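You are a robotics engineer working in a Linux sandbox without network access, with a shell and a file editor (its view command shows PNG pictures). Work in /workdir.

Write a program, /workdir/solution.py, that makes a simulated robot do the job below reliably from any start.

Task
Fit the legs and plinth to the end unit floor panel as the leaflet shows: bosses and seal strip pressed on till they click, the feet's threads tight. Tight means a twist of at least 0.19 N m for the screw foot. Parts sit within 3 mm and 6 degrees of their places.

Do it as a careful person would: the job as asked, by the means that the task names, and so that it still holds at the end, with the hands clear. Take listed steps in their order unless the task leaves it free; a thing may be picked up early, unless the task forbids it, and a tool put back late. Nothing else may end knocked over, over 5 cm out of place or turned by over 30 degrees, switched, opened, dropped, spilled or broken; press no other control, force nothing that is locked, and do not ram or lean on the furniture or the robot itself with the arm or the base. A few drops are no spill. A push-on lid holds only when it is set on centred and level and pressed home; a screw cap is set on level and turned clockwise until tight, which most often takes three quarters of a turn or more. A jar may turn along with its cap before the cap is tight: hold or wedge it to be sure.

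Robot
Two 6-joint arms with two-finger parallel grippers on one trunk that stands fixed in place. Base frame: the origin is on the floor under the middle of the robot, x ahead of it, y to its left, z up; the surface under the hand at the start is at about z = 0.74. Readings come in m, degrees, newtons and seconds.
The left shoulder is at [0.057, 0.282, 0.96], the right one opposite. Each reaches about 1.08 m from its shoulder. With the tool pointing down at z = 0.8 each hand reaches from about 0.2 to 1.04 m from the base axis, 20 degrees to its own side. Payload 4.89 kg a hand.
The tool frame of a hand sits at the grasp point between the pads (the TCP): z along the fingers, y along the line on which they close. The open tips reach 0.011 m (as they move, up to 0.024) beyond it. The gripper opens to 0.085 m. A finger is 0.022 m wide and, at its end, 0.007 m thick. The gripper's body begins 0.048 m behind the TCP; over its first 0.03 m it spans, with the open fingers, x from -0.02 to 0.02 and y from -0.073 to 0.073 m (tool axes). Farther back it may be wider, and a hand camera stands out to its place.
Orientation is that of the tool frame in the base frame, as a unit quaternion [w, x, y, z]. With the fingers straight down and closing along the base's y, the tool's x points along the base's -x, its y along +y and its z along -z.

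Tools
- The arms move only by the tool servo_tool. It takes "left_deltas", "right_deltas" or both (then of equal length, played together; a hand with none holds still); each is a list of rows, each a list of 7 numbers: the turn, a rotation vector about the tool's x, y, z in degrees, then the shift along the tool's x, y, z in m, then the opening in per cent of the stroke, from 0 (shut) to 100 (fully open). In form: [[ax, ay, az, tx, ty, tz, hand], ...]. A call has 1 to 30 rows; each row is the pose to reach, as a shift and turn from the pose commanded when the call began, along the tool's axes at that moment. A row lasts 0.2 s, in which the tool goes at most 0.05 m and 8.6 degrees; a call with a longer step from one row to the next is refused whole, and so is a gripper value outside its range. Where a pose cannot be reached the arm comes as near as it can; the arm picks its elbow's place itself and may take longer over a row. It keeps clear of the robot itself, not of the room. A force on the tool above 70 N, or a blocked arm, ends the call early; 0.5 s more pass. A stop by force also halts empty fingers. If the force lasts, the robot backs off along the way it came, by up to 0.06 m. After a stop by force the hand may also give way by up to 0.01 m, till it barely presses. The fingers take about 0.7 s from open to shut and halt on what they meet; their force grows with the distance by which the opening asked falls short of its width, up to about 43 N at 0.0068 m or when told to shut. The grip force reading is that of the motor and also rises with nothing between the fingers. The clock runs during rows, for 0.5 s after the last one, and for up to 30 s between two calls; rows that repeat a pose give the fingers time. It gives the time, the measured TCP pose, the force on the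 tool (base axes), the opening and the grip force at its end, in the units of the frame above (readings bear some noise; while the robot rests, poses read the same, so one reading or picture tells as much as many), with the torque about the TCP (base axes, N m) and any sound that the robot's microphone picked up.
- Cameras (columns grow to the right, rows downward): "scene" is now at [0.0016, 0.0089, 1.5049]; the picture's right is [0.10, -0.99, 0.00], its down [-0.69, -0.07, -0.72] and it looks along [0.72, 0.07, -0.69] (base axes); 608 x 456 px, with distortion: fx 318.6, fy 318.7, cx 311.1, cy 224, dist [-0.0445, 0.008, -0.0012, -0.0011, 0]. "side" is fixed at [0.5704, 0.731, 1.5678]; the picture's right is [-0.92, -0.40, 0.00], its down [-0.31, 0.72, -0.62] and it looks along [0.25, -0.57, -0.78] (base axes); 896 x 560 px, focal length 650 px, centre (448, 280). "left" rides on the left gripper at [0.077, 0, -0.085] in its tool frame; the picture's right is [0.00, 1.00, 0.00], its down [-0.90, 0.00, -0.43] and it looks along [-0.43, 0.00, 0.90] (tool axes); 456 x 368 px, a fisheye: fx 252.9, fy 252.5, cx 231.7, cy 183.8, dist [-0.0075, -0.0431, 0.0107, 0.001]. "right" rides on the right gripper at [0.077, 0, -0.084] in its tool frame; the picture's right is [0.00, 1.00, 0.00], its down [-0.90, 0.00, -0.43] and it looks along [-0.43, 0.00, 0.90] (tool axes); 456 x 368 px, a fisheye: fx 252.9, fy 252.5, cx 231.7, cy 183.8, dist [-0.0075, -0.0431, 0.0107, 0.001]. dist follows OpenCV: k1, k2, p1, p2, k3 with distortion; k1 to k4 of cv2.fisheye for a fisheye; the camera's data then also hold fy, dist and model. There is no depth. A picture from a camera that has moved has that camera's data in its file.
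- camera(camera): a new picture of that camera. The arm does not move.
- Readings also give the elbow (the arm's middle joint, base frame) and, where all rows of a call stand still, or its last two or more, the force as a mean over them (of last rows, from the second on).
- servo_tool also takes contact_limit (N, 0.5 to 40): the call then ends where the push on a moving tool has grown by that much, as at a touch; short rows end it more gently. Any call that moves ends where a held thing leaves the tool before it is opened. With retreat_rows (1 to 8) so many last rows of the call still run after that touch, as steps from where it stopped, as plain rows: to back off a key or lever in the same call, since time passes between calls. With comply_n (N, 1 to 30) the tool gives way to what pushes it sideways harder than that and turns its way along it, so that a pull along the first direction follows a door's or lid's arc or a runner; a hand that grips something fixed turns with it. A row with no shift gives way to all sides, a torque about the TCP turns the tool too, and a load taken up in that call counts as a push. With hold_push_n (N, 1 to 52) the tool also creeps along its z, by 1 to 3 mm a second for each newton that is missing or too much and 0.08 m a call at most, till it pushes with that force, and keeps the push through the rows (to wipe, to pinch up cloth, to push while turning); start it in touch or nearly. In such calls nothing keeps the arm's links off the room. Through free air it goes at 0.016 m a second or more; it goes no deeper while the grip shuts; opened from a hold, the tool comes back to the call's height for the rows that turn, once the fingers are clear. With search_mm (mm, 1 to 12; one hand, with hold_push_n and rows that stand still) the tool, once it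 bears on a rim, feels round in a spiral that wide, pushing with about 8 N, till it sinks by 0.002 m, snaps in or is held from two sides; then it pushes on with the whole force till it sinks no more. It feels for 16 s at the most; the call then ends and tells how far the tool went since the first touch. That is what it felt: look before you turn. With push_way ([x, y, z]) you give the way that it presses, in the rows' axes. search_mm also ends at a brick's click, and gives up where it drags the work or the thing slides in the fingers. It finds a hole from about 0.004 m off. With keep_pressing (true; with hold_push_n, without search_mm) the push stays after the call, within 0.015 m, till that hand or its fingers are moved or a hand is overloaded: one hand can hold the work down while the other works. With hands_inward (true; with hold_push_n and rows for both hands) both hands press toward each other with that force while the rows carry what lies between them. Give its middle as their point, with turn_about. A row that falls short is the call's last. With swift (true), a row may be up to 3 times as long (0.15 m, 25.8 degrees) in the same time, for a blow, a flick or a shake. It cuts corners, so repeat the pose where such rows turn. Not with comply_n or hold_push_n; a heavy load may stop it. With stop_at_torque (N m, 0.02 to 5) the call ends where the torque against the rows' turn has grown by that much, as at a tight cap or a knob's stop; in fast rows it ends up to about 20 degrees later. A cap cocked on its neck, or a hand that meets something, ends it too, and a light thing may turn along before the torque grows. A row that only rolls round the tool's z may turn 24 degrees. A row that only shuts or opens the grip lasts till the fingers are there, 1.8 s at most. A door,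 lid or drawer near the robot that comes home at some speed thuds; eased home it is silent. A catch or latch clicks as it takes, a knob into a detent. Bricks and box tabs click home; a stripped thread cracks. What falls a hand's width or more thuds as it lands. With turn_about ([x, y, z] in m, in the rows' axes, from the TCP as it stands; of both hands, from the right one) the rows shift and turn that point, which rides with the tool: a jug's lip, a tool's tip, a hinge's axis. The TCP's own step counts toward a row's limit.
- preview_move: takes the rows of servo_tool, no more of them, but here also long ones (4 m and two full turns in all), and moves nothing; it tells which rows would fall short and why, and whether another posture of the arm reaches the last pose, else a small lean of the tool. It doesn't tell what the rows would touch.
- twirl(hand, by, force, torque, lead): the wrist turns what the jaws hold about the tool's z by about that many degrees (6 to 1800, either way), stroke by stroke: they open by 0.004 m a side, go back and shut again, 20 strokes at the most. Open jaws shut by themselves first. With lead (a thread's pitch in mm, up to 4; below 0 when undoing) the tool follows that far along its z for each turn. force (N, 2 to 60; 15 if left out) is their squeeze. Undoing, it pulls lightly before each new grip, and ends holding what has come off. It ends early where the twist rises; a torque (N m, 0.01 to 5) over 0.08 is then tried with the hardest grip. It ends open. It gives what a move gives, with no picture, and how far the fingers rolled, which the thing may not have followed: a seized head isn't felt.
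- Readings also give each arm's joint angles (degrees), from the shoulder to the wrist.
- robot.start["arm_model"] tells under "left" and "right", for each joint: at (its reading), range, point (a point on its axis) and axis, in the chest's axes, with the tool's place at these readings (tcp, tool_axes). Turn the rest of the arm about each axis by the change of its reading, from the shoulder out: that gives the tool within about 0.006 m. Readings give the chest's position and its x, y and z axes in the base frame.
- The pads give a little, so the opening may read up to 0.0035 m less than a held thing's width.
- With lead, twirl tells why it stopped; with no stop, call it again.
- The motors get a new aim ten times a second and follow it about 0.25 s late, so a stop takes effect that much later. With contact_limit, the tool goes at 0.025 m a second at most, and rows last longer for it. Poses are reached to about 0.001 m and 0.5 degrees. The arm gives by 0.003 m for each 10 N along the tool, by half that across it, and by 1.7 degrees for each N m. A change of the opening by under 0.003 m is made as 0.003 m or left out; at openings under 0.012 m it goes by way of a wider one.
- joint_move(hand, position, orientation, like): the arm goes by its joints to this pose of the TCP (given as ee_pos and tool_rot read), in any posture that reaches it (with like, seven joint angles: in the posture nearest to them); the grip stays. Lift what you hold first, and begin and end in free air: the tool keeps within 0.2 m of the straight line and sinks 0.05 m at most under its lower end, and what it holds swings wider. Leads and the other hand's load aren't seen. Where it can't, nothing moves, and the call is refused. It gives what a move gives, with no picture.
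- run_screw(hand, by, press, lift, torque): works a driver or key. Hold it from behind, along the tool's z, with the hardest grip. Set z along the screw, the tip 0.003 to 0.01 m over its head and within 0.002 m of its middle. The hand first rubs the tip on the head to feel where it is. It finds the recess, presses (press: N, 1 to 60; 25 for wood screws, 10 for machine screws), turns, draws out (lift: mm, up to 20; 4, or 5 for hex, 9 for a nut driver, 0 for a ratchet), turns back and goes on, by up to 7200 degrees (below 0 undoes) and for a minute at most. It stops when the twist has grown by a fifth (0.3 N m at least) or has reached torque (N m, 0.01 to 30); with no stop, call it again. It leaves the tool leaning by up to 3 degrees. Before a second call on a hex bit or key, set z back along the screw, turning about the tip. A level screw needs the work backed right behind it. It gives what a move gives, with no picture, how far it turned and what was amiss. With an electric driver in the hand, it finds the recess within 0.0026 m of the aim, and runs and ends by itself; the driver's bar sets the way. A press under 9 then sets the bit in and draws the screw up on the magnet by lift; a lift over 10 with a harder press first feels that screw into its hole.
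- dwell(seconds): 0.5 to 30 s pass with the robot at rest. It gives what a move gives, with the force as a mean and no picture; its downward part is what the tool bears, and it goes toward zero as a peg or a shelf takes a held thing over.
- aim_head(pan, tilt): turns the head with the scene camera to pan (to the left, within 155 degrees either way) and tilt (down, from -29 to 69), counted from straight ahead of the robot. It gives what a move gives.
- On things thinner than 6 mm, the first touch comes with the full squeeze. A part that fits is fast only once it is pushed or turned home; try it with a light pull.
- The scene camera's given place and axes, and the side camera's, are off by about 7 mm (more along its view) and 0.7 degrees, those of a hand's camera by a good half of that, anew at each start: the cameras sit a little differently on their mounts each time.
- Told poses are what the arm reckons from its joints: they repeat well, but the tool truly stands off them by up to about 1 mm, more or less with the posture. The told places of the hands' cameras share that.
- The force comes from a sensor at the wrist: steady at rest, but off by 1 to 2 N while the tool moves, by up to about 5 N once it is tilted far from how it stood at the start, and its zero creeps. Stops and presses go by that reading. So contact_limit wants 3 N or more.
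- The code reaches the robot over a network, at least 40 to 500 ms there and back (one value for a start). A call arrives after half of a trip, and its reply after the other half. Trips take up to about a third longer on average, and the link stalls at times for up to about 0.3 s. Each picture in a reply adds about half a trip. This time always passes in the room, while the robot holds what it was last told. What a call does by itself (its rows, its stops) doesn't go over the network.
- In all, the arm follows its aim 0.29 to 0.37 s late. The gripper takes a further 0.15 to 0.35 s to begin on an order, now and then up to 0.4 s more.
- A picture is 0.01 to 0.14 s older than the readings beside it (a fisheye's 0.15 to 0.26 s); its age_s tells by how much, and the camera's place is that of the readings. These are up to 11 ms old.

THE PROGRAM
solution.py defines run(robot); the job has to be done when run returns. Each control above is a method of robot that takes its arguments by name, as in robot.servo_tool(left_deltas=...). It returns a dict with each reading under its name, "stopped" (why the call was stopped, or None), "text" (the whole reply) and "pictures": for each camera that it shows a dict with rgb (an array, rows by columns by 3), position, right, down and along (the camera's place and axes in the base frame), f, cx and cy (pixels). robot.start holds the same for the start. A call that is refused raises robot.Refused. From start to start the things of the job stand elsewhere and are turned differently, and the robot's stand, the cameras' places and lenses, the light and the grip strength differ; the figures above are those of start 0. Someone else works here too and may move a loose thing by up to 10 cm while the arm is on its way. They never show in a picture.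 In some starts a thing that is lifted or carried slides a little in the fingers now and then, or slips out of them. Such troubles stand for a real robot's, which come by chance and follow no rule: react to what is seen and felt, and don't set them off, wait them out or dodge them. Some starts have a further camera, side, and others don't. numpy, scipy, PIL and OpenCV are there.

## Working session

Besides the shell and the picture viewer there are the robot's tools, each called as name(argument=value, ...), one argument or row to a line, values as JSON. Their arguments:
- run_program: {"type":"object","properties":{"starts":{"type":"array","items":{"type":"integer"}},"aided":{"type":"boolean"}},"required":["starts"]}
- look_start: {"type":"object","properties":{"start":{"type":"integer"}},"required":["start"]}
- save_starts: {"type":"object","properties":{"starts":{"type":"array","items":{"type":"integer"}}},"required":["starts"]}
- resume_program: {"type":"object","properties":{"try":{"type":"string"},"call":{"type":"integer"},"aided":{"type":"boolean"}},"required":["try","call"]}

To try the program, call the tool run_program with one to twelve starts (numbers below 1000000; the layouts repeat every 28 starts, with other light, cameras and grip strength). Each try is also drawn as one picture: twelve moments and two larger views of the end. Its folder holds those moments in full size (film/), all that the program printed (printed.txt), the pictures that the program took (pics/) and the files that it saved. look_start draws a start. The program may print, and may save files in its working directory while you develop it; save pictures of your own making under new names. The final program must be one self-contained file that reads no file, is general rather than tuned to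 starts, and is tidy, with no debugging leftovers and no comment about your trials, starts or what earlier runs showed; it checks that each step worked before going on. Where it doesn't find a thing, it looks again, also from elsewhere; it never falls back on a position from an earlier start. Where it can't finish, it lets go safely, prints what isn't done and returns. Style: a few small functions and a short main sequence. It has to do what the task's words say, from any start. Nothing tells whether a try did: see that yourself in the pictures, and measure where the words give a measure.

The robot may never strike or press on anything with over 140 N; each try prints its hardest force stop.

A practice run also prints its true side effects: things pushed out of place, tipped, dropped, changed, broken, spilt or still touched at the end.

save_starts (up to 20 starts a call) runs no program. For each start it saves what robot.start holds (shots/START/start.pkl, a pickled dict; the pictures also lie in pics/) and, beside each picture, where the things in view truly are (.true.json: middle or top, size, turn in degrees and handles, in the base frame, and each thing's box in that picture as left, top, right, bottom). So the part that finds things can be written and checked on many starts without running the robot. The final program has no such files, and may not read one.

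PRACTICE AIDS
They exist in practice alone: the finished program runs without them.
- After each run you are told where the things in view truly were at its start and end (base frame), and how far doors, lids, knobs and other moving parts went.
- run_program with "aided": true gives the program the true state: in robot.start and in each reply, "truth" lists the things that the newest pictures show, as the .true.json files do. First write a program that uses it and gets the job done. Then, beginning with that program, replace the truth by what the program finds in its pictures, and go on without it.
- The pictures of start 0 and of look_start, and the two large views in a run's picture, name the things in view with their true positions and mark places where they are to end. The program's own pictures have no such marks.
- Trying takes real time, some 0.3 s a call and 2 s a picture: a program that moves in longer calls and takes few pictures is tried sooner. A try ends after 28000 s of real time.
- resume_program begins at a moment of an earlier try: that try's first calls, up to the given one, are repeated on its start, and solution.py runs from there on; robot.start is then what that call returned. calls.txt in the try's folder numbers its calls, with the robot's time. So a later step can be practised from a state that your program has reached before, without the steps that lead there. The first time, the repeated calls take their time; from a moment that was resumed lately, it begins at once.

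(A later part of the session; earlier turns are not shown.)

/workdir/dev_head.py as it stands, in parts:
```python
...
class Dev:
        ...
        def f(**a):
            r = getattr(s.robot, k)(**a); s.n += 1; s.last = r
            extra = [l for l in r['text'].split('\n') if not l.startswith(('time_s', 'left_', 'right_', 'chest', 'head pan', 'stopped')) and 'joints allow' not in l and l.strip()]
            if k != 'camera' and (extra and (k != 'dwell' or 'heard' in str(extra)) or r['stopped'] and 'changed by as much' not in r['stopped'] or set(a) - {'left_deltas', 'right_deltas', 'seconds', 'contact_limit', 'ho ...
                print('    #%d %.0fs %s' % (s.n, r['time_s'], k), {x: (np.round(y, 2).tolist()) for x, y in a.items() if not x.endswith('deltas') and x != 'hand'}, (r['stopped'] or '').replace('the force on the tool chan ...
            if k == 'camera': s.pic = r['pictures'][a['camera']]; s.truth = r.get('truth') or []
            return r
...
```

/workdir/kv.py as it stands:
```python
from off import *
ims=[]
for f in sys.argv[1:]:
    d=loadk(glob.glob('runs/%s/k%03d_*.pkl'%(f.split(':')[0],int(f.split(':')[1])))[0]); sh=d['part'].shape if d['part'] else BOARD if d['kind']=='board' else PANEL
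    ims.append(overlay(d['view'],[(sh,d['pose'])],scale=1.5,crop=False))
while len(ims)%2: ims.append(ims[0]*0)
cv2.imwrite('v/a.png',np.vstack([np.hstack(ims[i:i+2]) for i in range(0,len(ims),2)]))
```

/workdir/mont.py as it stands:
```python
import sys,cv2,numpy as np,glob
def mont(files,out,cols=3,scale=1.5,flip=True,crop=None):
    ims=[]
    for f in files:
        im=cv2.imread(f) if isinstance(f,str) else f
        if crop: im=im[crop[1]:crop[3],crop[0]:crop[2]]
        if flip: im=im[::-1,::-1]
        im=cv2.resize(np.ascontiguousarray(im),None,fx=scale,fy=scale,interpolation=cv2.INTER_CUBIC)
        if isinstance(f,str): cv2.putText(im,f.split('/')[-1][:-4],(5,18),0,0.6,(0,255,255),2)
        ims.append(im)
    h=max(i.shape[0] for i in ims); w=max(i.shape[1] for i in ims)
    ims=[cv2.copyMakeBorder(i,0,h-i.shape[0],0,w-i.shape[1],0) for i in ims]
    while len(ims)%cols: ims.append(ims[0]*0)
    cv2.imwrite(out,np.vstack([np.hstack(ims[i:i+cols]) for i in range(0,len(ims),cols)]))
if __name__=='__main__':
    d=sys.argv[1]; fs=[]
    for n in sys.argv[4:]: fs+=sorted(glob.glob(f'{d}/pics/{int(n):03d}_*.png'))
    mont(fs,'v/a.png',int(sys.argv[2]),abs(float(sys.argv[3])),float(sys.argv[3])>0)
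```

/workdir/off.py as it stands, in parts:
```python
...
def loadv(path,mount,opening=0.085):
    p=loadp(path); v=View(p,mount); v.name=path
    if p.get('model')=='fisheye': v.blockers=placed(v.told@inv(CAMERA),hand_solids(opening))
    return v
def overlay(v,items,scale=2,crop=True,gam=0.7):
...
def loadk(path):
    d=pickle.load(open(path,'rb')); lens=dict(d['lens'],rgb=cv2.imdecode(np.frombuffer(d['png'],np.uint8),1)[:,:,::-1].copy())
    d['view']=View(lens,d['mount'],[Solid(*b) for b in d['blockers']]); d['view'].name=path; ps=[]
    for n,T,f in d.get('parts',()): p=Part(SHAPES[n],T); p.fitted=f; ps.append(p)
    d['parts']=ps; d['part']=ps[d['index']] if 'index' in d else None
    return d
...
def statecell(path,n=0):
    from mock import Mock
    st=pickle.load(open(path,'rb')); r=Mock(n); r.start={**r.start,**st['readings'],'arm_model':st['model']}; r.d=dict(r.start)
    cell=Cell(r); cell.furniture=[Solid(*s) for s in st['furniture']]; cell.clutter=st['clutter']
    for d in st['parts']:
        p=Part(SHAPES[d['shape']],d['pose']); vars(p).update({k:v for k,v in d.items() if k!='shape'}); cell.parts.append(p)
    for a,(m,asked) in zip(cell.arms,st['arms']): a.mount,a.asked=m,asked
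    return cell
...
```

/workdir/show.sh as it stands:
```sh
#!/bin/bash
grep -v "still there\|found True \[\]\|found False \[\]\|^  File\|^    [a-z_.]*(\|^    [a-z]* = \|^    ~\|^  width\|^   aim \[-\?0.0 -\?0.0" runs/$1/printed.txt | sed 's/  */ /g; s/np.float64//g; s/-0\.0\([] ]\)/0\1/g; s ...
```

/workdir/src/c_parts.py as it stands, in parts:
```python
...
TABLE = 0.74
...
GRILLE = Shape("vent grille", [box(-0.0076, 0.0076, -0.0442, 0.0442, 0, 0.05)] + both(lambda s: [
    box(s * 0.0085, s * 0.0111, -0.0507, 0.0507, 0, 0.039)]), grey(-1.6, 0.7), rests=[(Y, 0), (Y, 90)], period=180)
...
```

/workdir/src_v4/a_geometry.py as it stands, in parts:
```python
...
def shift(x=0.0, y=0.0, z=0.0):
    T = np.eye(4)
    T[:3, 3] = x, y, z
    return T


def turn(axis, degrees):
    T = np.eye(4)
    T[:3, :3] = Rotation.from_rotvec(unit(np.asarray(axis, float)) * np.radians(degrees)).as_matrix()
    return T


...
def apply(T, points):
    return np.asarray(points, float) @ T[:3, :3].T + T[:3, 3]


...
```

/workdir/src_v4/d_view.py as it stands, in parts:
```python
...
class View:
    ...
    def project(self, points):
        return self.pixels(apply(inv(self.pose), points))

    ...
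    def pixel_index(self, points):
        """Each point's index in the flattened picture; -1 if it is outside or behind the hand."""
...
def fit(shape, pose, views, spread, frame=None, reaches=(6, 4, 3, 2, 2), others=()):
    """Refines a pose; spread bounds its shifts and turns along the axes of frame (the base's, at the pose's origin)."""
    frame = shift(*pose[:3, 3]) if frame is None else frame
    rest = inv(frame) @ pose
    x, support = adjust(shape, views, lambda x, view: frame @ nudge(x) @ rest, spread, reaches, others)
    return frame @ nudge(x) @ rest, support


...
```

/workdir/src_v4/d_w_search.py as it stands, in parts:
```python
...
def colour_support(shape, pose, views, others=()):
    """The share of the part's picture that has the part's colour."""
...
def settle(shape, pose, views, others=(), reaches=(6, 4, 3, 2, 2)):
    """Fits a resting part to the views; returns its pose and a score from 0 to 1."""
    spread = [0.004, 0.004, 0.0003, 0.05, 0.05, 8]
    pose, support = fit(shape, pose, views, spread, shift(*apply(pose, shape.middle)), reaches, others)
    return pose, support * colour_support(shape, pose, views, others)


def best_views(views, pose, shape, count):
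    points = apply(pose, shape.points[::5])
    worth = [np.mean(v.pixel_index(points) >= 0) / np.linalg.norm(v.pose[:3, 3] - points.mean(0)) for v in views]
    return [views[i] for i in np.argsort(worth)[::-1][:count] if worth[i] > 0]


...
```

```bash
cd /workdir; ./show.sh 028_start50 190 | grep -v "^ [0-9]* [-0-9.]* [-0-9.]* \[\|^ home\| assembly 0.[6-9]\|heard: snap" | sed 's/| true//' | head -190
```

```text
 found True [('plinth board', (0.51), [0.983, -0.049, 0.746], 0)]
 found True [('screw foot', (0.8), [0.858, -0.129, 0.74], 0), ('screw foot', (0.78), [0.699, -0.34, 0.74], 0), ('leg tube', (0.77), [0.786, 0.419, 0.74], 0), ('leg tube', (0.76), [0.625, 0.3
 found True [('seal strip', (0.72), [0.659, 0.059, 0.74], 0)]
 found False [('vent grille', (0.6), [0.969, 0.169, 0.74], 0)]
== saved find the parts step 1 call 39 t 74.8
k1 reach leg boss left cost 0.1 lean 0 score 0.70 moved [0.2 -0.1 0 0 0 0] at [936.2 366.0 758.1]  [-0.2 1. -0.3] tilt 0/0
 k2 held 0.73 [0 -0.8 0 0 -1.1 0]  [-0.5 1.2 0.7] tilt 0/1
 touch [0.9 -0.3 1.3] [-0.7 0 0.9]
 after k4 0.81 [-0.3 -0.1 0.6 0. -0.4 -0. ]  [0.4 0.4 0.3] tilt 0/0 t=144
== saved fit leg boss 1 step 2 call 59 t 143.9
k5 reach leg boss left cost 0.1 lean 0 score 0.74 moved [0.1 0.3 0 0 0 0] at [854.1 366.3 758.1]  [-0.1 0.7 -0.4] tilt 0/0
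 k6 held 0.75 [-0.1 -0.6 0 0 -0.7 0]  [-0.3 0.4 0.3] tilt 1/0
 touch [0.4 0 0.9] [0 0.8 1.1]
 after k8 0.81 [-0.5 -0.1 0.2 0. -0.4 -0. ]  [-0.4 0.6 0.1] tilt 0/0 t=180
== saved fit leg boss 2 step 3 call 78 t 179.7
k9 reach leg boss left cost 0.5 lean 9 score 0.63 moved [0.2 -0.1 0 0 0 0] at [936.0 282.1 758.1]  [-0. 0.9 -0.4] tilt 0/0
 k10 held 0.74 [-0.2 -0.6 0 0.3 -1.6 0]  [-0.1 0.8 -0.2] tilt 1/1
 touch [0.6 -0.3 1.8] [-0.3 0.1 0.4]
 after k12 0.78 [-0.5 -0.1 0.9 0.1 -0. 0. ]  [0.1 1.2 0.6] tilt 0/0 t=214
== saved fit leg boss 3 step 4 call 97 t 214.3
k13 reach leg boss left cost 0.1 lean 0 score 0.70 moved [0 0.1 0 0 0 0] at [853.8 282.1 758.2]  [ 0.2 0.9 -0.4] tilt 0/0
 k14 held 0.70 [0.3 -0.9 0 0 -1.3 0]  [-0.3 1. -0. ] tilt 0/1
 touch [0.6 0.2 1.4] [-0.3 -0.3 0.2]
 after k16 0.82 [-0.4 0.3 0.6 0.1 -0.6 -0. ]  [-0.4 1.5 0.2] tilt 0/0 t=247
== saved fit leg boss 4 step 5 call 116 t 247.4
== saved lay the seal strip ready step 6 call 116 t 247.4
== saved lay the vent grille ready step 7 call 116 t 247.4
k17 reach leg tube left cost 0 lean 0 score 0.79 moved [0 0 0 0 0 0] at [684.0 282.0 740.0]  [-0. 1. 0.] tilt 0/0
 k18 held 0.80 [0.2 -0.9 0 -0.6 -0.2 0]  [0.6 0.8 0.3] tilt 1/0
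 touch [0.2 0.4 -0.6] [-0.2 -0.3 0.3]
 after k20 0.83 [-1.1 -0. -0.1 -0. 0.1 0. ]  [-0.4 0.8 -0.4] tilt 0/0 t=285
== saved fit leg tube 1 step 8 call 135 t 284.8
k21 reach leg tube left cost 0 lean 0 score 0.79 moved [-0.2 0.1 0 0 0 0] at [626.9 387.0 740.0]  [0.1 1. 0. ] tilt 0/0
 k22 held 0.83 [-0.5 -0.7 0 -0.6 -0.2 0]  [ 0.5 0.9 -0.1] tilt 1/0
 touch [-0.2 -0.5 -0.3] [-0.6 -0.9 -0.1]
 after k24 0.87 [-0.9 -0.8 -0.4 -0. 0.1 0. ]  [-0.5 0. -0.4] tilt 0/0 t=321
== saved fit leg tube 2 step 9 call 154 t 320.6
k25 reach leg tube right cost 0.2 lean 10 score 0.74 moved [-0.8 1.9 0 0 0 0] at [624.4 310.0 739.9]  [ 0.6 -1. 0.1] tilt 0/0
 k26 held 0.67 [-0.2 0.5 0 0.9 0 -0.2]  [ 0.2 -1.4 -0.1] tilt 1/1
 touch [-0.2 0.3 -0.2] [-0.4 -0.7 0.9]
 after k28 0.78 [-1.2 0.4 -0.4 -0.3 0.1 -0. ]  [-0.6 -0.7 -0.2] tilt 0/0 t=363
== saved fit leg tube 3 step 10 call 174 t 363.1
k29 reach leg tube left cost 0.1 lean 0 score 0.71 moved [0.3 0.2 0 0 0 0] at [786.2 418.9 740.0]  [-0.2 1.1 0. ] tilt 0/0
 k30 held 0.76 [-0.8 -0.7 0 -0.3 -0.5 0]  [-0.3 1.4 -0.2] tilt 1/0
 touch [0.1 0 -0.3] [0.3 -0.5 0.7]
 after k32 0.81 [-1.2 -0. 0.4 -0.1 0.2 0. ]  [-0.4 0.5 -0.2] tilt 0/0 t=405
== saved fit leg tube 4 step 11 call 194 t 404.7
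k33 reach peg ring right cost 3.8 lean 45 score 0.58 moved [-1.2 -0.1 -0.1 0 0 0.3] at [667.4 -245.3 739.9]  [ 0.6 -0.1 1.6] yaw -0 tilt 0/0
 k34 held 0.76 [-1.4 0.9 0 -0.6 1.8 0]  [-0.4 -0.3 2.9] yaw 0 tilt 0/1
 touch [-0.2 -0.2 0.4] [1.2 -1.4 -0.6]
 after k36 0.68 [ 0.4 1.5 -1.4 -0.8 0.1 -2.4]  [-0.4 -0.5 2.7] yaw -0 tilt 0/0 t=451
== saved fit peg ring 1 step 12 call 213 t 450.9
k37 reach peg ring right cost 4.2 lean 44 score 0.71 moved [0 0.2 -0.1 0 0 0.1] at [654.4 -168.0 740.0]  [-0.4 -1.1 1.5] yaw -0 tilt 0/0
 k38 held 0.68 [-1.0 0.8 0 -1.1 4.6 -1.0]  [0.5 0.6 3.1] yaw 0 tilt 0/4
 SLID? 0.68 [-0.5 0.7 2.0 -0.9 0 -1.1]  [-0.3 0.6 3.9] yaw 0 tilt 0/1
 touch [0.2 -0.6 99.4] [-1.6 0.1 2.5]
 aim [1.0 0]
 touch [0.5 -0.5 99.4] [-1.5 0 3.1]
 aim [-1.0 0]
 touch [0.5 -0.8 99.3] [-0.8 0.1 2.6]
 aim [0 1.0]
 touch [-0.1 -0.2 99.2] [-0.6 -0.4 2.9]
 aim [0 -1.0]
 touch [0.6 -0.4 -1.6] [-0.8 -0.4 3.2]
 after k40 0.69 [ 0.4 1.1 -0.3 0. 0. 0.5]  [-0.1 -1.4 2.1] yaw -0 tilt 0/0 t=518
== saved fit peg ring 2 step 13 call 247 t 517.6
k41 reach plinth board right cost 1.9 lean 30 score 0.58 moved [1.5 0.4 -0.3 0 0 -0.1] at [984.2 -48.6 745.7]  [-1.3 -1.4 0.3] yaw -0 tilt 0/0
 k42 held 0.63 [-0.5 0.1 0 0.1 -0.1 0.1]  [-1. -1. 0.5] yaw 0 tilt 0/0
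 set down at 0.0685 [-0.8 0.2 1.4]
k43 reach plinth board left cost 0.3 lean 0 score 0.79 moved [-0.7 -1.0 0 0 0 0.2] at [744.3 77.2 758.1]  [-0.4 -0.1 -0.1] yaw -0 tilt 0/0
 k44 held 0.89 [-1.8 -0.6 0 -0.1 0.4 -0.1]  [0.4 1.8 0.3] yaw -0 tilt 1/0
 touch [0.3 0 -0.6] [-0.4 -0.9 -1.8]
 after k46 0.88 [-0. -0.7 -0.1 0.1 -0.2 -0.1]  [ 0.8 1.5 -0.5] yaw -0 tilt 0/0 t=601
== saved fit plinth board step 14 call 281 t 601.0
k47 reach vent grille left cost 4.4 lean 30 score 0.17 moved [0.4 -1.5 0 0 0 0.1] at [969.5 167.2 739.7]  [0.6 1.8 0.3] yaw 0 tilt 0/0
Trouble: the vent grille is not where it was
k48 reach vent grille left cost 4.5 lean 30 score 0.17 moved [0.8 -0.8 0 0 0 1.1] at [969.6 167.8 739.8]  [0.5 1.2 0.2] yaw 0 tilt 0/0
Trouble: the vent grille is not where it was
k49 reach vent grille left cost 5.6 lean 40 score 0.73 moved [1.2 -0.5 -0.1 0 0 -0.1] at [970.3 168.2 739.6]  [-0.3 0.8 0.4] yaw 0 tilt 0/0
 k50 held 0.75 [0 -0.6 0 -0.3 -0.5 0.2]  [-0.3 0.7 0.6] yaw 0 tilt 0/0
 k51 held 0.79 [-0.6 -0.1 0 0.2 -0.4 0.1]  [-0.6 -0.2 1.5] yaw -0 tilt 1/0
 k[53, 54] board 0.71 [89.9 -1.6 -0.2 -0.1 0 0]  [-0.5 0.2 -0.8] yaw -0 tilt 0/0
 touch [0.4 -0.2 44.1] [0.6 -1.9 -0.1]
 touch [-0.3 0 -1.5] [0.2 -2.4 1.0]
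 after k55 0.78 [-0.2 -1.2 -2.6 -0.3 -0.1 0. ]  [-0.6 0.2 -0.8] yaw -0 tilt 0/0 t=835
== saved fit vent grille step 15 call 391 t 834.9
k56 reach seal strip right cost 1.2 lean 0 score 0.98 moved [-0.9 -0.3 0.1 0 0 -0.1] at [658.5 61.1 740.6] 
 k57 held 0.84 [0.2 0.6 0 -0.7 0 -0.2] 
 k58 held 0.78 [0 0 0 0 0 0.1] 
 k[60, 61] board 0.63 [90.5 -0.3 -1.2 -0.1 0 0]  [ 1.2 -1. 0.7] yaw -0 tilt 0/0
 touch [-0.8 -0.7 1.0] [0.1 0 1.5]
 after k62 0.96 [-0.2 -0.4 -0.2 -0.2 -0. -0.3] t=880
== saved fit seal strip step 16 call 414 t 879.6
k63 reach screw foot right cost 0 lean 0 score 0.73 moved [0.3 0.2 -0.1 0 0 0] at [858.2 -128.8 739.7]  [-0.2 -1.2 0.6] tilt 0/0
 k64 held 0.60 [-0.6 0.5 0 -0.4 1.8 0]  [ 0.9 -0.9 -0. ] tilt 0/1
 SLID? 0.65 [-1.4 0.4 1.9 -0.3 -0.5 0]  [-0.9 -1.3 1.9] tilt 0/0
 touch [0.3 0.3 -1.9] [-0.4 0 0.5]
 after k66 0.81 [ 1. -0.1 -2. -0.1 0.2 0. ]  [-0.1 -1. 0.1] tilt 0/0 t=915
== saved fit screw foot 1 step 17 call 433 t 915.2
 run down left 43 lean 0
 left 9.0 sank 2.3 [0.8 -3.0 2.7]
 left 6.2 sank 3.2 [1.3 0.2 2.9]
 left 3.4 sank 2.8 [0 -1.5 2.4]
 left 0.6 sank 0.6 [0.6 -0.2 2.3]
== saved screw in screw foot 1 step 18 call 470 t 1007.6
 holder right lean 67 heading 112 gap 7.5 turner lean 0 n 13
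 wrung [('tube', [0.3, 1.0, -35.8], 146.0, 0), ('ring', [-11.7, 1.0, -57.8], 89.0, 0), ('foot', [0.3, 1.0, 21.2], -141.0, 0), ('boss', [0.3, 1.0, -94.8], -106.0, 0)]
== saved tighten screw foot 1 step 19 call 500 t 1071.5
k70 reach screw foot right cost 0.4 lean 19 score 0.65 moved [0.8 0 -0.2 0 0 0] at [906.6 -211.7 739.5]  [-0.6 -1.3 0.7] tilt 0/0
 k71 held 0.59 [0.1 0.4 0 -0.3 0.5 0]  [ 0.9 -1.1 0.4] tilt 1/0
 touch [0.1 0.4 -0.3] [-0.4 0.4 1.2]
 after k73 0.76 [ 0.7 -0.8 -1.1 0.1 0.3 0. ]  [ 1.1 -1.3 -0.4] tilt 0/0 t=1111
== saved fit screw foot 2 step 20 call 519 t 1110.9
 run down left 43 lean 0
 left 9.0 sank 3.1 [0.2 -0.5 3.3]
 left 6.2 sank 2.8 [0.9 -0.2 2.5]
 left 3.4 sank 2.5 [0.3 -1.8 3.0]
 left 0.6 sank 1.1 [0 -0.3 2.6]
== saved screw in screw foot 2 step 21 call 556 t 1203.7
 holder left lean 66 heading -112 gap 7.1 turner lean 15 n 6
 wrung [('tube', [0.2, -1.5, -35.9], 14.0, 0), ('ring', [-11.8, -1.5, -57.9], 89.0, 0), ('boss', [0.2, -1.5, -94.9], -91.0, 0), ('foot', [0.2, -0.5, 21.1], -169.0, 0)]
== saved tighten screw foot 2 step 22 call 585 t 1267.1
k77 reach screw foot right cost 0.4 lean 9 score 0.61 moved [0.6 -0.4 0 0 0 0] at [825.0 -369.2 740.2]  [-1. -0.8 0.1] tilt 0/0
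 k78 held 0.58 [0.1 0.4 0 -0.5 1.5 0]  [ 0.7 -1.6 -0.5] tilt 1/1
 SLID? 0.62 [-0.6 0.3 2.0 -0.6 -0.5 0.1]  [-1.1 -2.6 1.3] tilt 1/0
 touch [-0.1 0.5 -1.9] [-0.5 -0.3 0.5]
 after k80 0.81 [ 0.3 0.2 -1.7 -0. 0.3 -0. ]  [-0.1 -2. -0.5] tilt 0/0 t=1309
== saved fit screw foot 3 step 23 call 605 t 1309.2
 run down right 19 lean 44
 left 9.0 sank 1.0 [-1.5 -1.0 3.0]
 left 7.8 sank 2.1 [-0.7 -1.5 1.8]
 left 6.6 sank 2.0 [-1.0 -0.4 5.0]
 left 5.4 sank 2.1 [-0.3 -1.1 2.9]
 left 4.2 sank 2.1 [-1.7 -0.3 4.6]
 left 3.0 sank 1.9 [-1.2 -0.1 4.3]
 left 1.8 sank 1.5 [-1.3 -1.3 4.7]
 left 0.6 sank 2.3 [-0.2 -0.9 4.6]
 left 0 sank 0.5 [0.4 -1.1 1.3]
== saved screw in screw foot 3 step 24 call 665 t 1459.3
 holder right lean 52 heading 80 gap 11.9 turner lean 45 n 4
 wrung [('tube', [-0.5, 1.5, -36.0], 162.0, 0), ('foot', [-0.5, 1.5, 20.0], -87.0, 0), ('boss', [0.5, 1.5, -95.0], -106.0, 0)]
 wrung [('tube', [-0.5, 1.5, -36.0], 154.0, 0), ('foot', [-0.5, 1.5, 20.0], -96.0, 0), ('boss', [0.5, 1.5, -95.0], -106.0, 0)]
== saved tighten screw foot 3 step 25 call 703 t 1529.9
Trouble: no clear way for the right arm
k84 reach screw foot left cost 1.1 lean 30 score 0.68 moved [-0.7 -2.2 0 0 0 0] at [698.5 -342.3 740.2]  none
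 k85 held 0.77 [0.5 -0.6 0 0 -1.0 0.2]  none
 touch [0.6 0 -0.2] [1.0 -1.2 -0.8]
 after k87 0.86 [ 0.9 0.2 -0.7 0.1 -0.2 0. ]  none t=1655
== saved fit screw foot 4 step 26 call 761 t 1654.7
 run down left 43 lean 0
 left 9.0 sank 3.1 [0.2 -1.8 2.5]
 left 6.2 sank 3.0 [0.9 -0.7 2.6]
 left 3.4 sank 3.2 [0.5 -1.8 2.7]
 left 0.6 sank 1.0 [-0.4 -0.9 2.6]
== saved screw in screw foot 4 step 27 call 797 t 1743.7
 holder left lean 52 heading -96 gap 11.9 turner lean 54 n 4
 wrung [('tube', [1.1, -1.5, -36.1], 164.0, 0), ('boss', [1.1, -1.5, -95.1], -61.0, 0)]
 wrung [('tube', [1.1, -1.5, -36.1], 159.0, 1), ('boss', [1.1, -1.5, -95.1], -61.0, 0)]
== saved tighten screw foot 4 step 28 call 832 t 1814.2
 k[92, 93] board 0.78 [89.1 -0.7 -1.9 -0.2 0 0]  [-1.1 0.6 1.3] yaw -0 tilt 0/0
== saved centre the plinth step 29 call 838 t 1825.0
ALL DONE
```

```bash
cd /workdir && ./show.sh 028_start44 190 | grep -v "^ home\| assembly 0.[6-9]\|heard: snap" | sed 's/| true//' | head -110
```

```text
 found True [('plinth board', (0.5), [0.982, -0.05, 0.746], 0)]
 found True [('leg tube', (0.82), [0.624, 0.316, 0.74], 0), ('screw foot', (0.8), [0.788, -0.151, 0.74], 0), ('leg tube', (0.78), [0.644, 0.42, 0.74], 0), ('screw foot', (0.78), [0.689, -0.1
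 found True [('seal strip', (0.86), [0.661, 0.077, 0.74], 0)]
 found False [('leg boss', (0.71), [0.854, 0.367, 0.758], 0)]
 found False [('vent grille', (0.38), [0.705, 0.17, 0.769], 90)]
== saved find the parts step 1 call 77 t 160.2
k1 reach leg boss left cost 0.1 lean 0 score 0.70 moved [0.4 0 0.1 0 0 0] at [854.7 366.7 758.4]  [-0.7 0.3 -0.7] tilt 0/0
 k2 held 0.70 [0.2 -0.1 0 0 -0.9 0]  [-1.3 0.3 -0.4] tilt 0/0
 touch [0.2 -0.3 1.2] [0.5 0.4 1.1]
 after k4 0.83 [-1.3 -0.3 1.1 0. -0.5 -0. ]  [-0.6 0.6 -0.1] tilt 0/0 t=213
== saved fit leg boss 1 step 2 call 97 t 212.7
k5 reach leg boss left cost 0.2 lean 9 score 0.63 moved [0 -0.1 0.1 0 0 0] at [936.2 282.7 758.7]  [-0.2 0.3 -1. ] tilt 0/0
 k6 held 0.75 [-0.3 -0.4 0 0.1 -0.9 0]  [-0.4 0.5 0. ] tilt 0/0
 touch [0.4 0.2 1.5] [-0.5 -0.3 1.5]
 after k8 0.83 [-1.1 0.1 1.3 -0. -0.3 -0. ]  [-0.4 1.1 0.2] tilt 0/0 t=244
== saved fit leg boss 2 step 3 call 116 t 244.0
Trouble: no leg boss was found that a hand can bring to its place
 found False [('vent grille', (0.36), [1.023, 0.386, 0.758], 0)]
k9 reach leg boss left cost 0.1 lean 0 score 0.74 moved [-0.1 0.1 0 0 0 0] at [854.0 282.7 758.8]  [ 0. 0.3 -1.1] tilt 0/0
 k10 held 0.75 [-0.5 -0.5 0 -0.3 -0.5 0]  [-0.4 0.7 -0.1] tilt 1/0
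 touch [0.3 -0.2 8.9] [-0.3 -0.7 -0.7]
 touch [0 -0.2 1.4] [-0.1 -0.7 1.7]
 after k12 0.82 [-0.9 -0.1 0.9 0. -0.5 -0. ]  [-1.1 0.6 -0.1] tilt 0/0 t=381
== saved fit leg boss 3 step 4 call 177 t 380.7
k13 reach leg boss left cost 6.6 lean 25 score 0.63 moved [0.2 1.9 0.1 0 0 -1.3] at [953.9 425.9 753.1]  [-0.1 -1.4 -0.3] tilt 26/25
 k14 held 0.62 [-0.3 0 0 0.2 2.8 -0.2]  [-0. -0.1 -1. ] tilt 0/2
 touch [-0.2 0.3 8.0] [-0.1 -0.2 -2.2]
 touch [0 0.2 2.0] [0.1 -0.3 1.4]
 after k16 0.63 [-2.5 0.1 -0.9 -0.4 -0.5 -0. ]  [ 0.4 0.5 -0.8] tilt 0/0 t=420
== saved fit leg boss 4 step 5 call 198 t 420.1
== saved lay the seal strip ready step 6 call 198 t 420.1
== saved lay the vent grille ready step 7 call 198 t 420.1
k17 reach leg tube left cost 0 lean 0 score 0.72 moved [0 -0.1 0 0 0 0] at [624.0 315.7 740.2]  [ 0. 0.3 -0.2] tilt 0/0
 k18 held 0.85 [-0.2 -0.1 0 0.2 -0.1 0]  [0.2 0.8 0.1] tilt 1/0
 touch [0 -0.4 -0.2] [-1.0 -0.8 1.4]
 after k20 0.83 [-0.7 -0.5 0.3 -0.1 0.2 0. ]  [-0.5 -0.2 -0.9] tilt 0/0 t=454
== saved fit leg tube 1 step 8 call 217 t 454.1
k21 reach leg tube left cost 0.2 lean 9 score 0.74 moved [0.1 0.2 0 0 0 0] at [644.4 419.9 740.5]  [-0.4 0.1 -0.5] tilt 0/0
 k22 held 0.83 [-0.3 0 0 -0.1 -0.2 0]  [ 0. 0.7 -0.3] tilt 0/0
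 touch [0.6 0 -0.1] [-1.1 -0.5 0.2]
 after k24 0.82 [-0.3 0. -0.2 -0. 0.3 0. ]  [ 0.1 0.8 -0.9] tilt 0/0 t=489
== saved fit leg tube 2 step 9 call 236 t 488.7
k25 reach leg tube left cost 0.1 lean 0 score 0.73 moved [0 0.3 0.1 0 0 0] at [746.9 420.8 740.3]  [ 0.1 0.2 -0.3] tilt 0/0
 k26 held 0.84 [-0.5 -0.3 0 -0.3 0.1 0]  [-0.6 0.8 -0.6] tilt 1/0
 touch [0.8 -0.1 -0.3] [-0.4 0 1.3]
 after k28 0.81 [-1.1 -0.2 -0.5 -0.1 0.2 0. ]  [-0.6 0.5 -1.1] tilt 0/0 t=522
== saved fit leg tube 3 step 10 call 255 t 522.3
k29 reach leg tube left cost 0.5 lean 20 score 0.71 moved [0 0 0 0 0 0] at [969.8 148.8 740.5]  [ 0.2 0.2 -0.5] tilt 0/0
 k30 held 0.76 [-1.0 -0.3 0 -0.5 0 0.2]  [-0.6 1. -0.4] tilt 1/0
 touch [0.8 -0.2 -0.1] [-0.4 -1.3 0.4]
 after k32 0.80 [-0.7 -0.2 0.4 0. -0.1 -0. ]  [ 0.2 -0.3 -1.1] tilt 0/0 t=555
== saved fit leg tube 4 step 11 call 274 t 554.8
k33 reach peg ring right cost 4.3 lean 39 score 0.67 moved [0.3 -0.5 -0.1 0 0 -0.4] at [694.5 -237.6 740.1]  [-0.4 1.5 1.4] yaw 0 tilt 0/0
 k34 held 0.72 [-1.1 0.2 0 -0.4 1.8 0.1]  [0.1 1.4 3.1] yaw 0 tilt 0/1
 touch [0.1 -0.2 -1.0] [0.1 -4.3 0]
 after k36 0.67 [-0.2 -0.5 -1.8 0.5 0.3 2. ]  [-0.7 1.9 1.3] yaw 0 tilt 0/0 t=592
== saved fit peg ring 1 step 12 call 292 t 592.2
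k37 reach peg ring right cost 13.0 lean 39 score 0.66 moved [0.1 -0.6 0 0 0 -0.7] at [735.9 -334.9 740.2]  [-0.3 1. 1.3] yaw 0 tilt 0/0
Trouble: the right hand met something on its way in
k38 reach peg ring right cost 12.7 lean 39 score 0.68 moved [-0.2 -0.6 0 0 0 -0.2] at [735.6 -334.7 740.3]  [0. 0.8 1.2] yaw -0 tilt 0/0
Trouble: the right hand met something on its way in
 found False [('vent grille', (0.48), [0.704, 0.095, 0.769], 90)]
k39 reach peg ring right cost 13.5 lean 40 score 0.64 moved [0.4 -0.3 -0.1 0 0 -0.7] at [736.0 -334.8 740.2]  [-0.4 0.9 1.3] yaw 0 tilt 0/0
Trouble: the right hand met something on its way in
 found False [('vent grille', (0.34), [0.904, -0.031, 0.769], 90)]
k40 reach peg ring right cost 13.0 lean 40 score 0.63 moved [0 -0.5 0 0 0 -1.0] at [735.9 -334.8 740.1]  [-0.3 1. 1.4] yaw 0 tilt 0/0
Trouble: the right hand met something on its way in
 found False [('vent grille', (0.35), [1.043, 0.4, 0.769], 90)]
k41 reach peg ring right cost 12.6 lean 40 score 0.63 moved [0.1 -0.7 0 0 0 -0.6] at [735.8 -334.9 740.1]  [-0.2 1.1 1.4] yaw 0 tilt 0/0
Trouble: the right hand met something on its way in
GAVE UP the right hand met something on its way in
```

```bash
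cd /workdir && for d in runs/00[3-8]_* runs/02[6-8]*; do echo $d $(stat -c %y $d/solution.py | cut -c12-19) $(stat -c %y $d/printed.txt | cut -c12-19) $(stat -c %y $(ls -tr $d/pics/* | head -1) | cut -c12-19) $(tail -1 $d/calls.txt); done; python3 - <<'EOF'
t=[(int(l.split()[0]),float(l.split()[1]),l.split()[3]) for l in open('/workdir/runs/028_start50/calls.txt') if l[0].isdigit()]
def show(a,b): print(a,' '.join('%s%.1f'%({'servo_tool':'','dwell':'d','camera':'c'}[t[i][2]],t[i][1]-t[i-1][1]) for i in range(a,b) ))
for a,b in ((1,39),(39,59),(59,78),(116,135),(135,154),(194,213),(391,414),(414,433),(433,470),(470,500),(500,519)): show(a,b)
EOF
```

```text
runs/004_start0 14:11:01 14:12:31 00:00:00 47 50.6 s camera
runs/005_start2 14:20:09 14:23:17 00:00:00 74 118.7 s camera
runs/006_start1 14:33:48 14:34:57 00:00:00 22 35.5 s camera
runs/006_start15 14:33:43 14:34:46 00:00:00 22 34.0 s camera
runs/006_start23 14:33:48 14:34:59 00:00:00 22 36.4 s camera
runs/006_start7 14:33:48 14:35:06 00:00:00 22 43.8 s camera
runs/007_start2 14:55:49 15:04:49 00:00:00 142 314.1 s camera
runs/008_start2 15:08:26 15:17:37 00:00:00 182 403.8 s camera
runs/026_start0 18:09:42 18:42:10 00:00:00 572 1108.6 s servo_tool
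runs/026_start8 18:09:43 18:41:29 00:00:00 607 1045.0 s servo_tool
runs/027_start8 18:51:18 19:17:17 00:00:00 467 820.1 s servo_tool
runs/028_start44 19:38:38 20:03:52 00:00:00 480 977.6 s servo_tool
runs/028_start50 19:38:39 20:35:35 00:00:00 839 1831.3 s servo_tool
1 2.2 d1.4 c0.3 3.5 3.3 d1.4 c0.3 4.7 d1.4 c0.3 2.4 d1.4 c0.3 4.4 d1.4 c0.4 3.5 d1.4 c0.3 5.3 d1.3 c0.4 4.2 2.8 d1.3 c0.5 2.5 d1.4 c0.3 4.6 d1.3 c0.4 3.5 d1.4 c0.4 5.2 d1.4 c0.3
39 33.4 4.3 d1.4 c0.3 1.5 2.8 2.4 1.7 4.7 d1.4 c0.4 2.0 1.2 1.9 2.7 1.7 1.9 1.8 d1.3 c0.4
59 5.7 d1.4 c0.3 1.4 2.8 2.4 1.9 3.1 d1.4 c0.3 2.1 1.2 1.9 2.7 1.9 1.7 1.8 d1.4 c0.4
116 6.0 d1.4 c0.4 1.5 2.8 2.4 2.2 3.3 d1.4 c0.3 2.1 1.2 2.7 2.6 1.8 1.6 1.9 d1.4 c0.3
135 4.7 d1.4 c0.5 1.4 2.8 2.3 2.1 3.1 d1.4 c0.3 2.2 1.2 2.7 2.6 1.8 1.8 1.8 d1.4 c0.4
194 5.1 4.7 d1.3 c0.4 1.4 2.8 2.5 1.8 7.4 2.4 d1.4 c0.4 2.2 1.2 5.7 1.8 1.9 d1.4 c0.3
391 4.9 5.7 d1.3 c0.4 1.5 2.8 1.7 1.8 2.2 d1.4 c0.4 2.1 d1.4 c0.3 3.9 1.2 1.9 2.6 1.8 1.8 1.8 d1.4 c0.4
414 5.4 d1.3 c0.4 1.5 2.7 2.4 2.0 2.8 d1.4 c0.3 2.2 1.1 2.5 2.6 1.8 1.6 1.8 d1.4 c0.4
433 4.7 5.9 d1.4 c0.4 1.6 2.7 1.2 2.3 3.4 3.5 1.6 2.1 3.4 3.4 1.2 2.4 3.5 3.5 1.6 1.6 3.4 3.5 1.2 2.3 3.4 3.4 1.7 1.6 3.5 3.4 1.1 2.5 3.4 1.6 1.6 1.2 1.8
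470 10.9 5.5 d1.3 c0.4 1.6 2.7 1.6 4.5 d1.4 c0.4 1.7 2.7 2.2 1.5 1.3 1.5 1.4 1.3 1.4 1.4 1.5 1.4 1.3 1.6 c0.4 1.3 1.8 4.5 1.6 1.8
500 7.9 d1.4 c0.3 1.4 2.8 2.2 2.0 4.7 d1.4 c0.4 2.1 1.2 2.4 2.6 1.8 1.6 1.8 d1.4 c0.4
```

View /workdir/runs/028_start44/film.png

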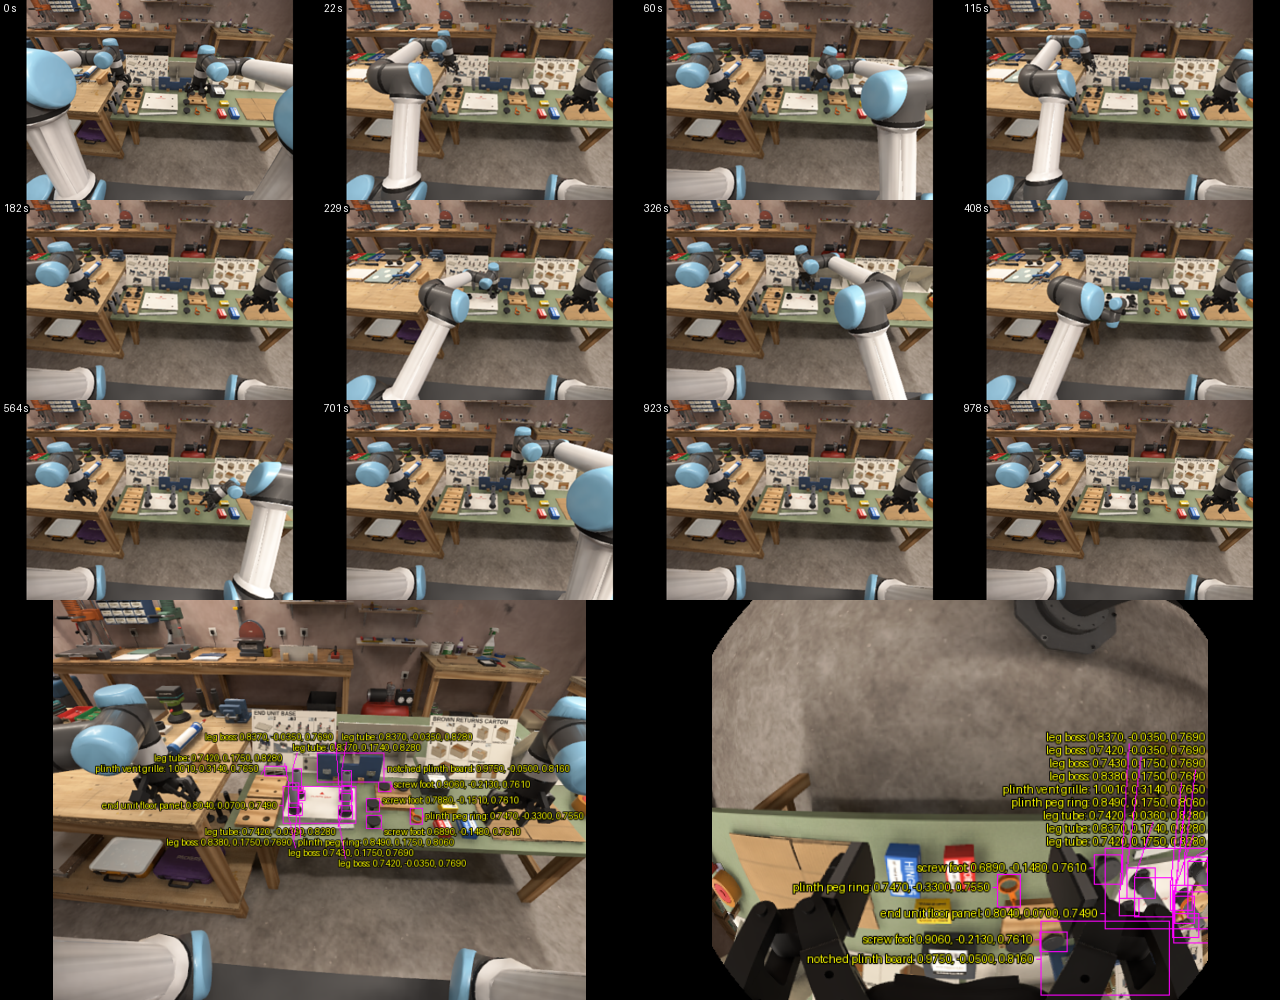

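```bash
cd /workdir && export OMP_NUM_THREADS=1 && python3 kv.py 028_start50:47 028_start50:49 028_start44:37 028_start50:38 && cp v/a.png v/b.png && cat > t_g.py <<'EOF'
from off import *
run,n='028_start44',77
cell=statecell('runs/%s/state_%d.pkl'%(run,n)); mounts={a.name:a.mount for a in cell.arms}
views=[loadv(f,mounts[f.split('_')[-1][:-4]]) for f in sorted(glob.glob('runs/%s/pics/0*_[lr]*t.png'%run)) if 0<int(f.split('/')[-1][:3])<=46]
T=shift(1.001,0.314,TABLE)@turn(Z,179); vs=best_views(views,T,GRILLE,4); print(len(views),[v.name for v in vs])
print(settle(GRILLE,T,vs),fit(GRILLE,T,vs,[.004,.004,.0003,.05,.05,8])[1],colour_support(GRILLE,T,vs))
ims=[]
for v in vs:
    i=v.pixel_index(apply(T,GRILLE.inside)); t=v.tone.reshape(-1,3)[i[i>=0]]; print(np.percentile(t,(10,50,90),axis=0).round(2).tolist())
    im=overlay(v,[(GRILLE,T)],scale=4,crop=False); c=(v.project(apply(T,[GRILLE.middle]))[0]*4).astype(int); ims.append(np.pad(im,((220,220),(220,220),(0,0)))[c[1]:c[1]+440,c[0]:c[0]+440])
cv2.imwrite('v/a.png',np.hstack(ims))
for k in (47,49):
    d=loadk(glob.glob('runs/028_start50/k%03d*'%k)[0]); v=d['view']; i=v.pixel_index(apply(d['pose'],GRILLE.inside)); t=v.tone.reshape(-1,3)[i[i>=0]]; print(np.percentile(t,(10,50,90),axis=0).round(2).tolist(),colour_support(GRILLE,d['pose'],[v]))
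EOF
python3 t_g.py
```

```text
11 ['runs/028_start44/pics/022_left.png', 'runs/028_start44/pics/017_left.png', 'runs/028_start44/pics/029_left.png', 'runs/028_start44/pics/014_left.png']
(array([[-0.9998, -0.021 ,  0.    ,  1.0004],
       [ 0.021 , -0.9998,  0.    ,  0.3141],
       [ 0.    ,  0.    ,  1.    ,  0.7401],
       [ 0.    ,  0.    ,  0.    ,  1.    ]]), np.float64(0.5954596608572948)) 0.7146904209272047 0.8300844
[[0.04, 0.19, 0.21], [0.06, 0.23, 0.76], [0.08, 0.24, 0.88]]
[[0.07, 0.13, -0.98], [0.1, 0.17, -0.32], [0.14, 0.22, 0.27]]
[[0.09, 0.06, -1.15], [0.14, 0.14, -0.44], [0.21, 0.2, 0.19]]
[[0.09, 0.06, -1.18], [0.14, 0.13, -0.46], [0.19, 0.18, 0.14]]
[[0.01, -0.03, -0.35], [0.03, 0.3, 0.76], [0.13, 0.33, 0.85]] 0.22841
[[0.06, 0.23, 0.42], [0.07, 0.24, 0.68], [0.08, 0.25, 0.75]] 0.97290313
```

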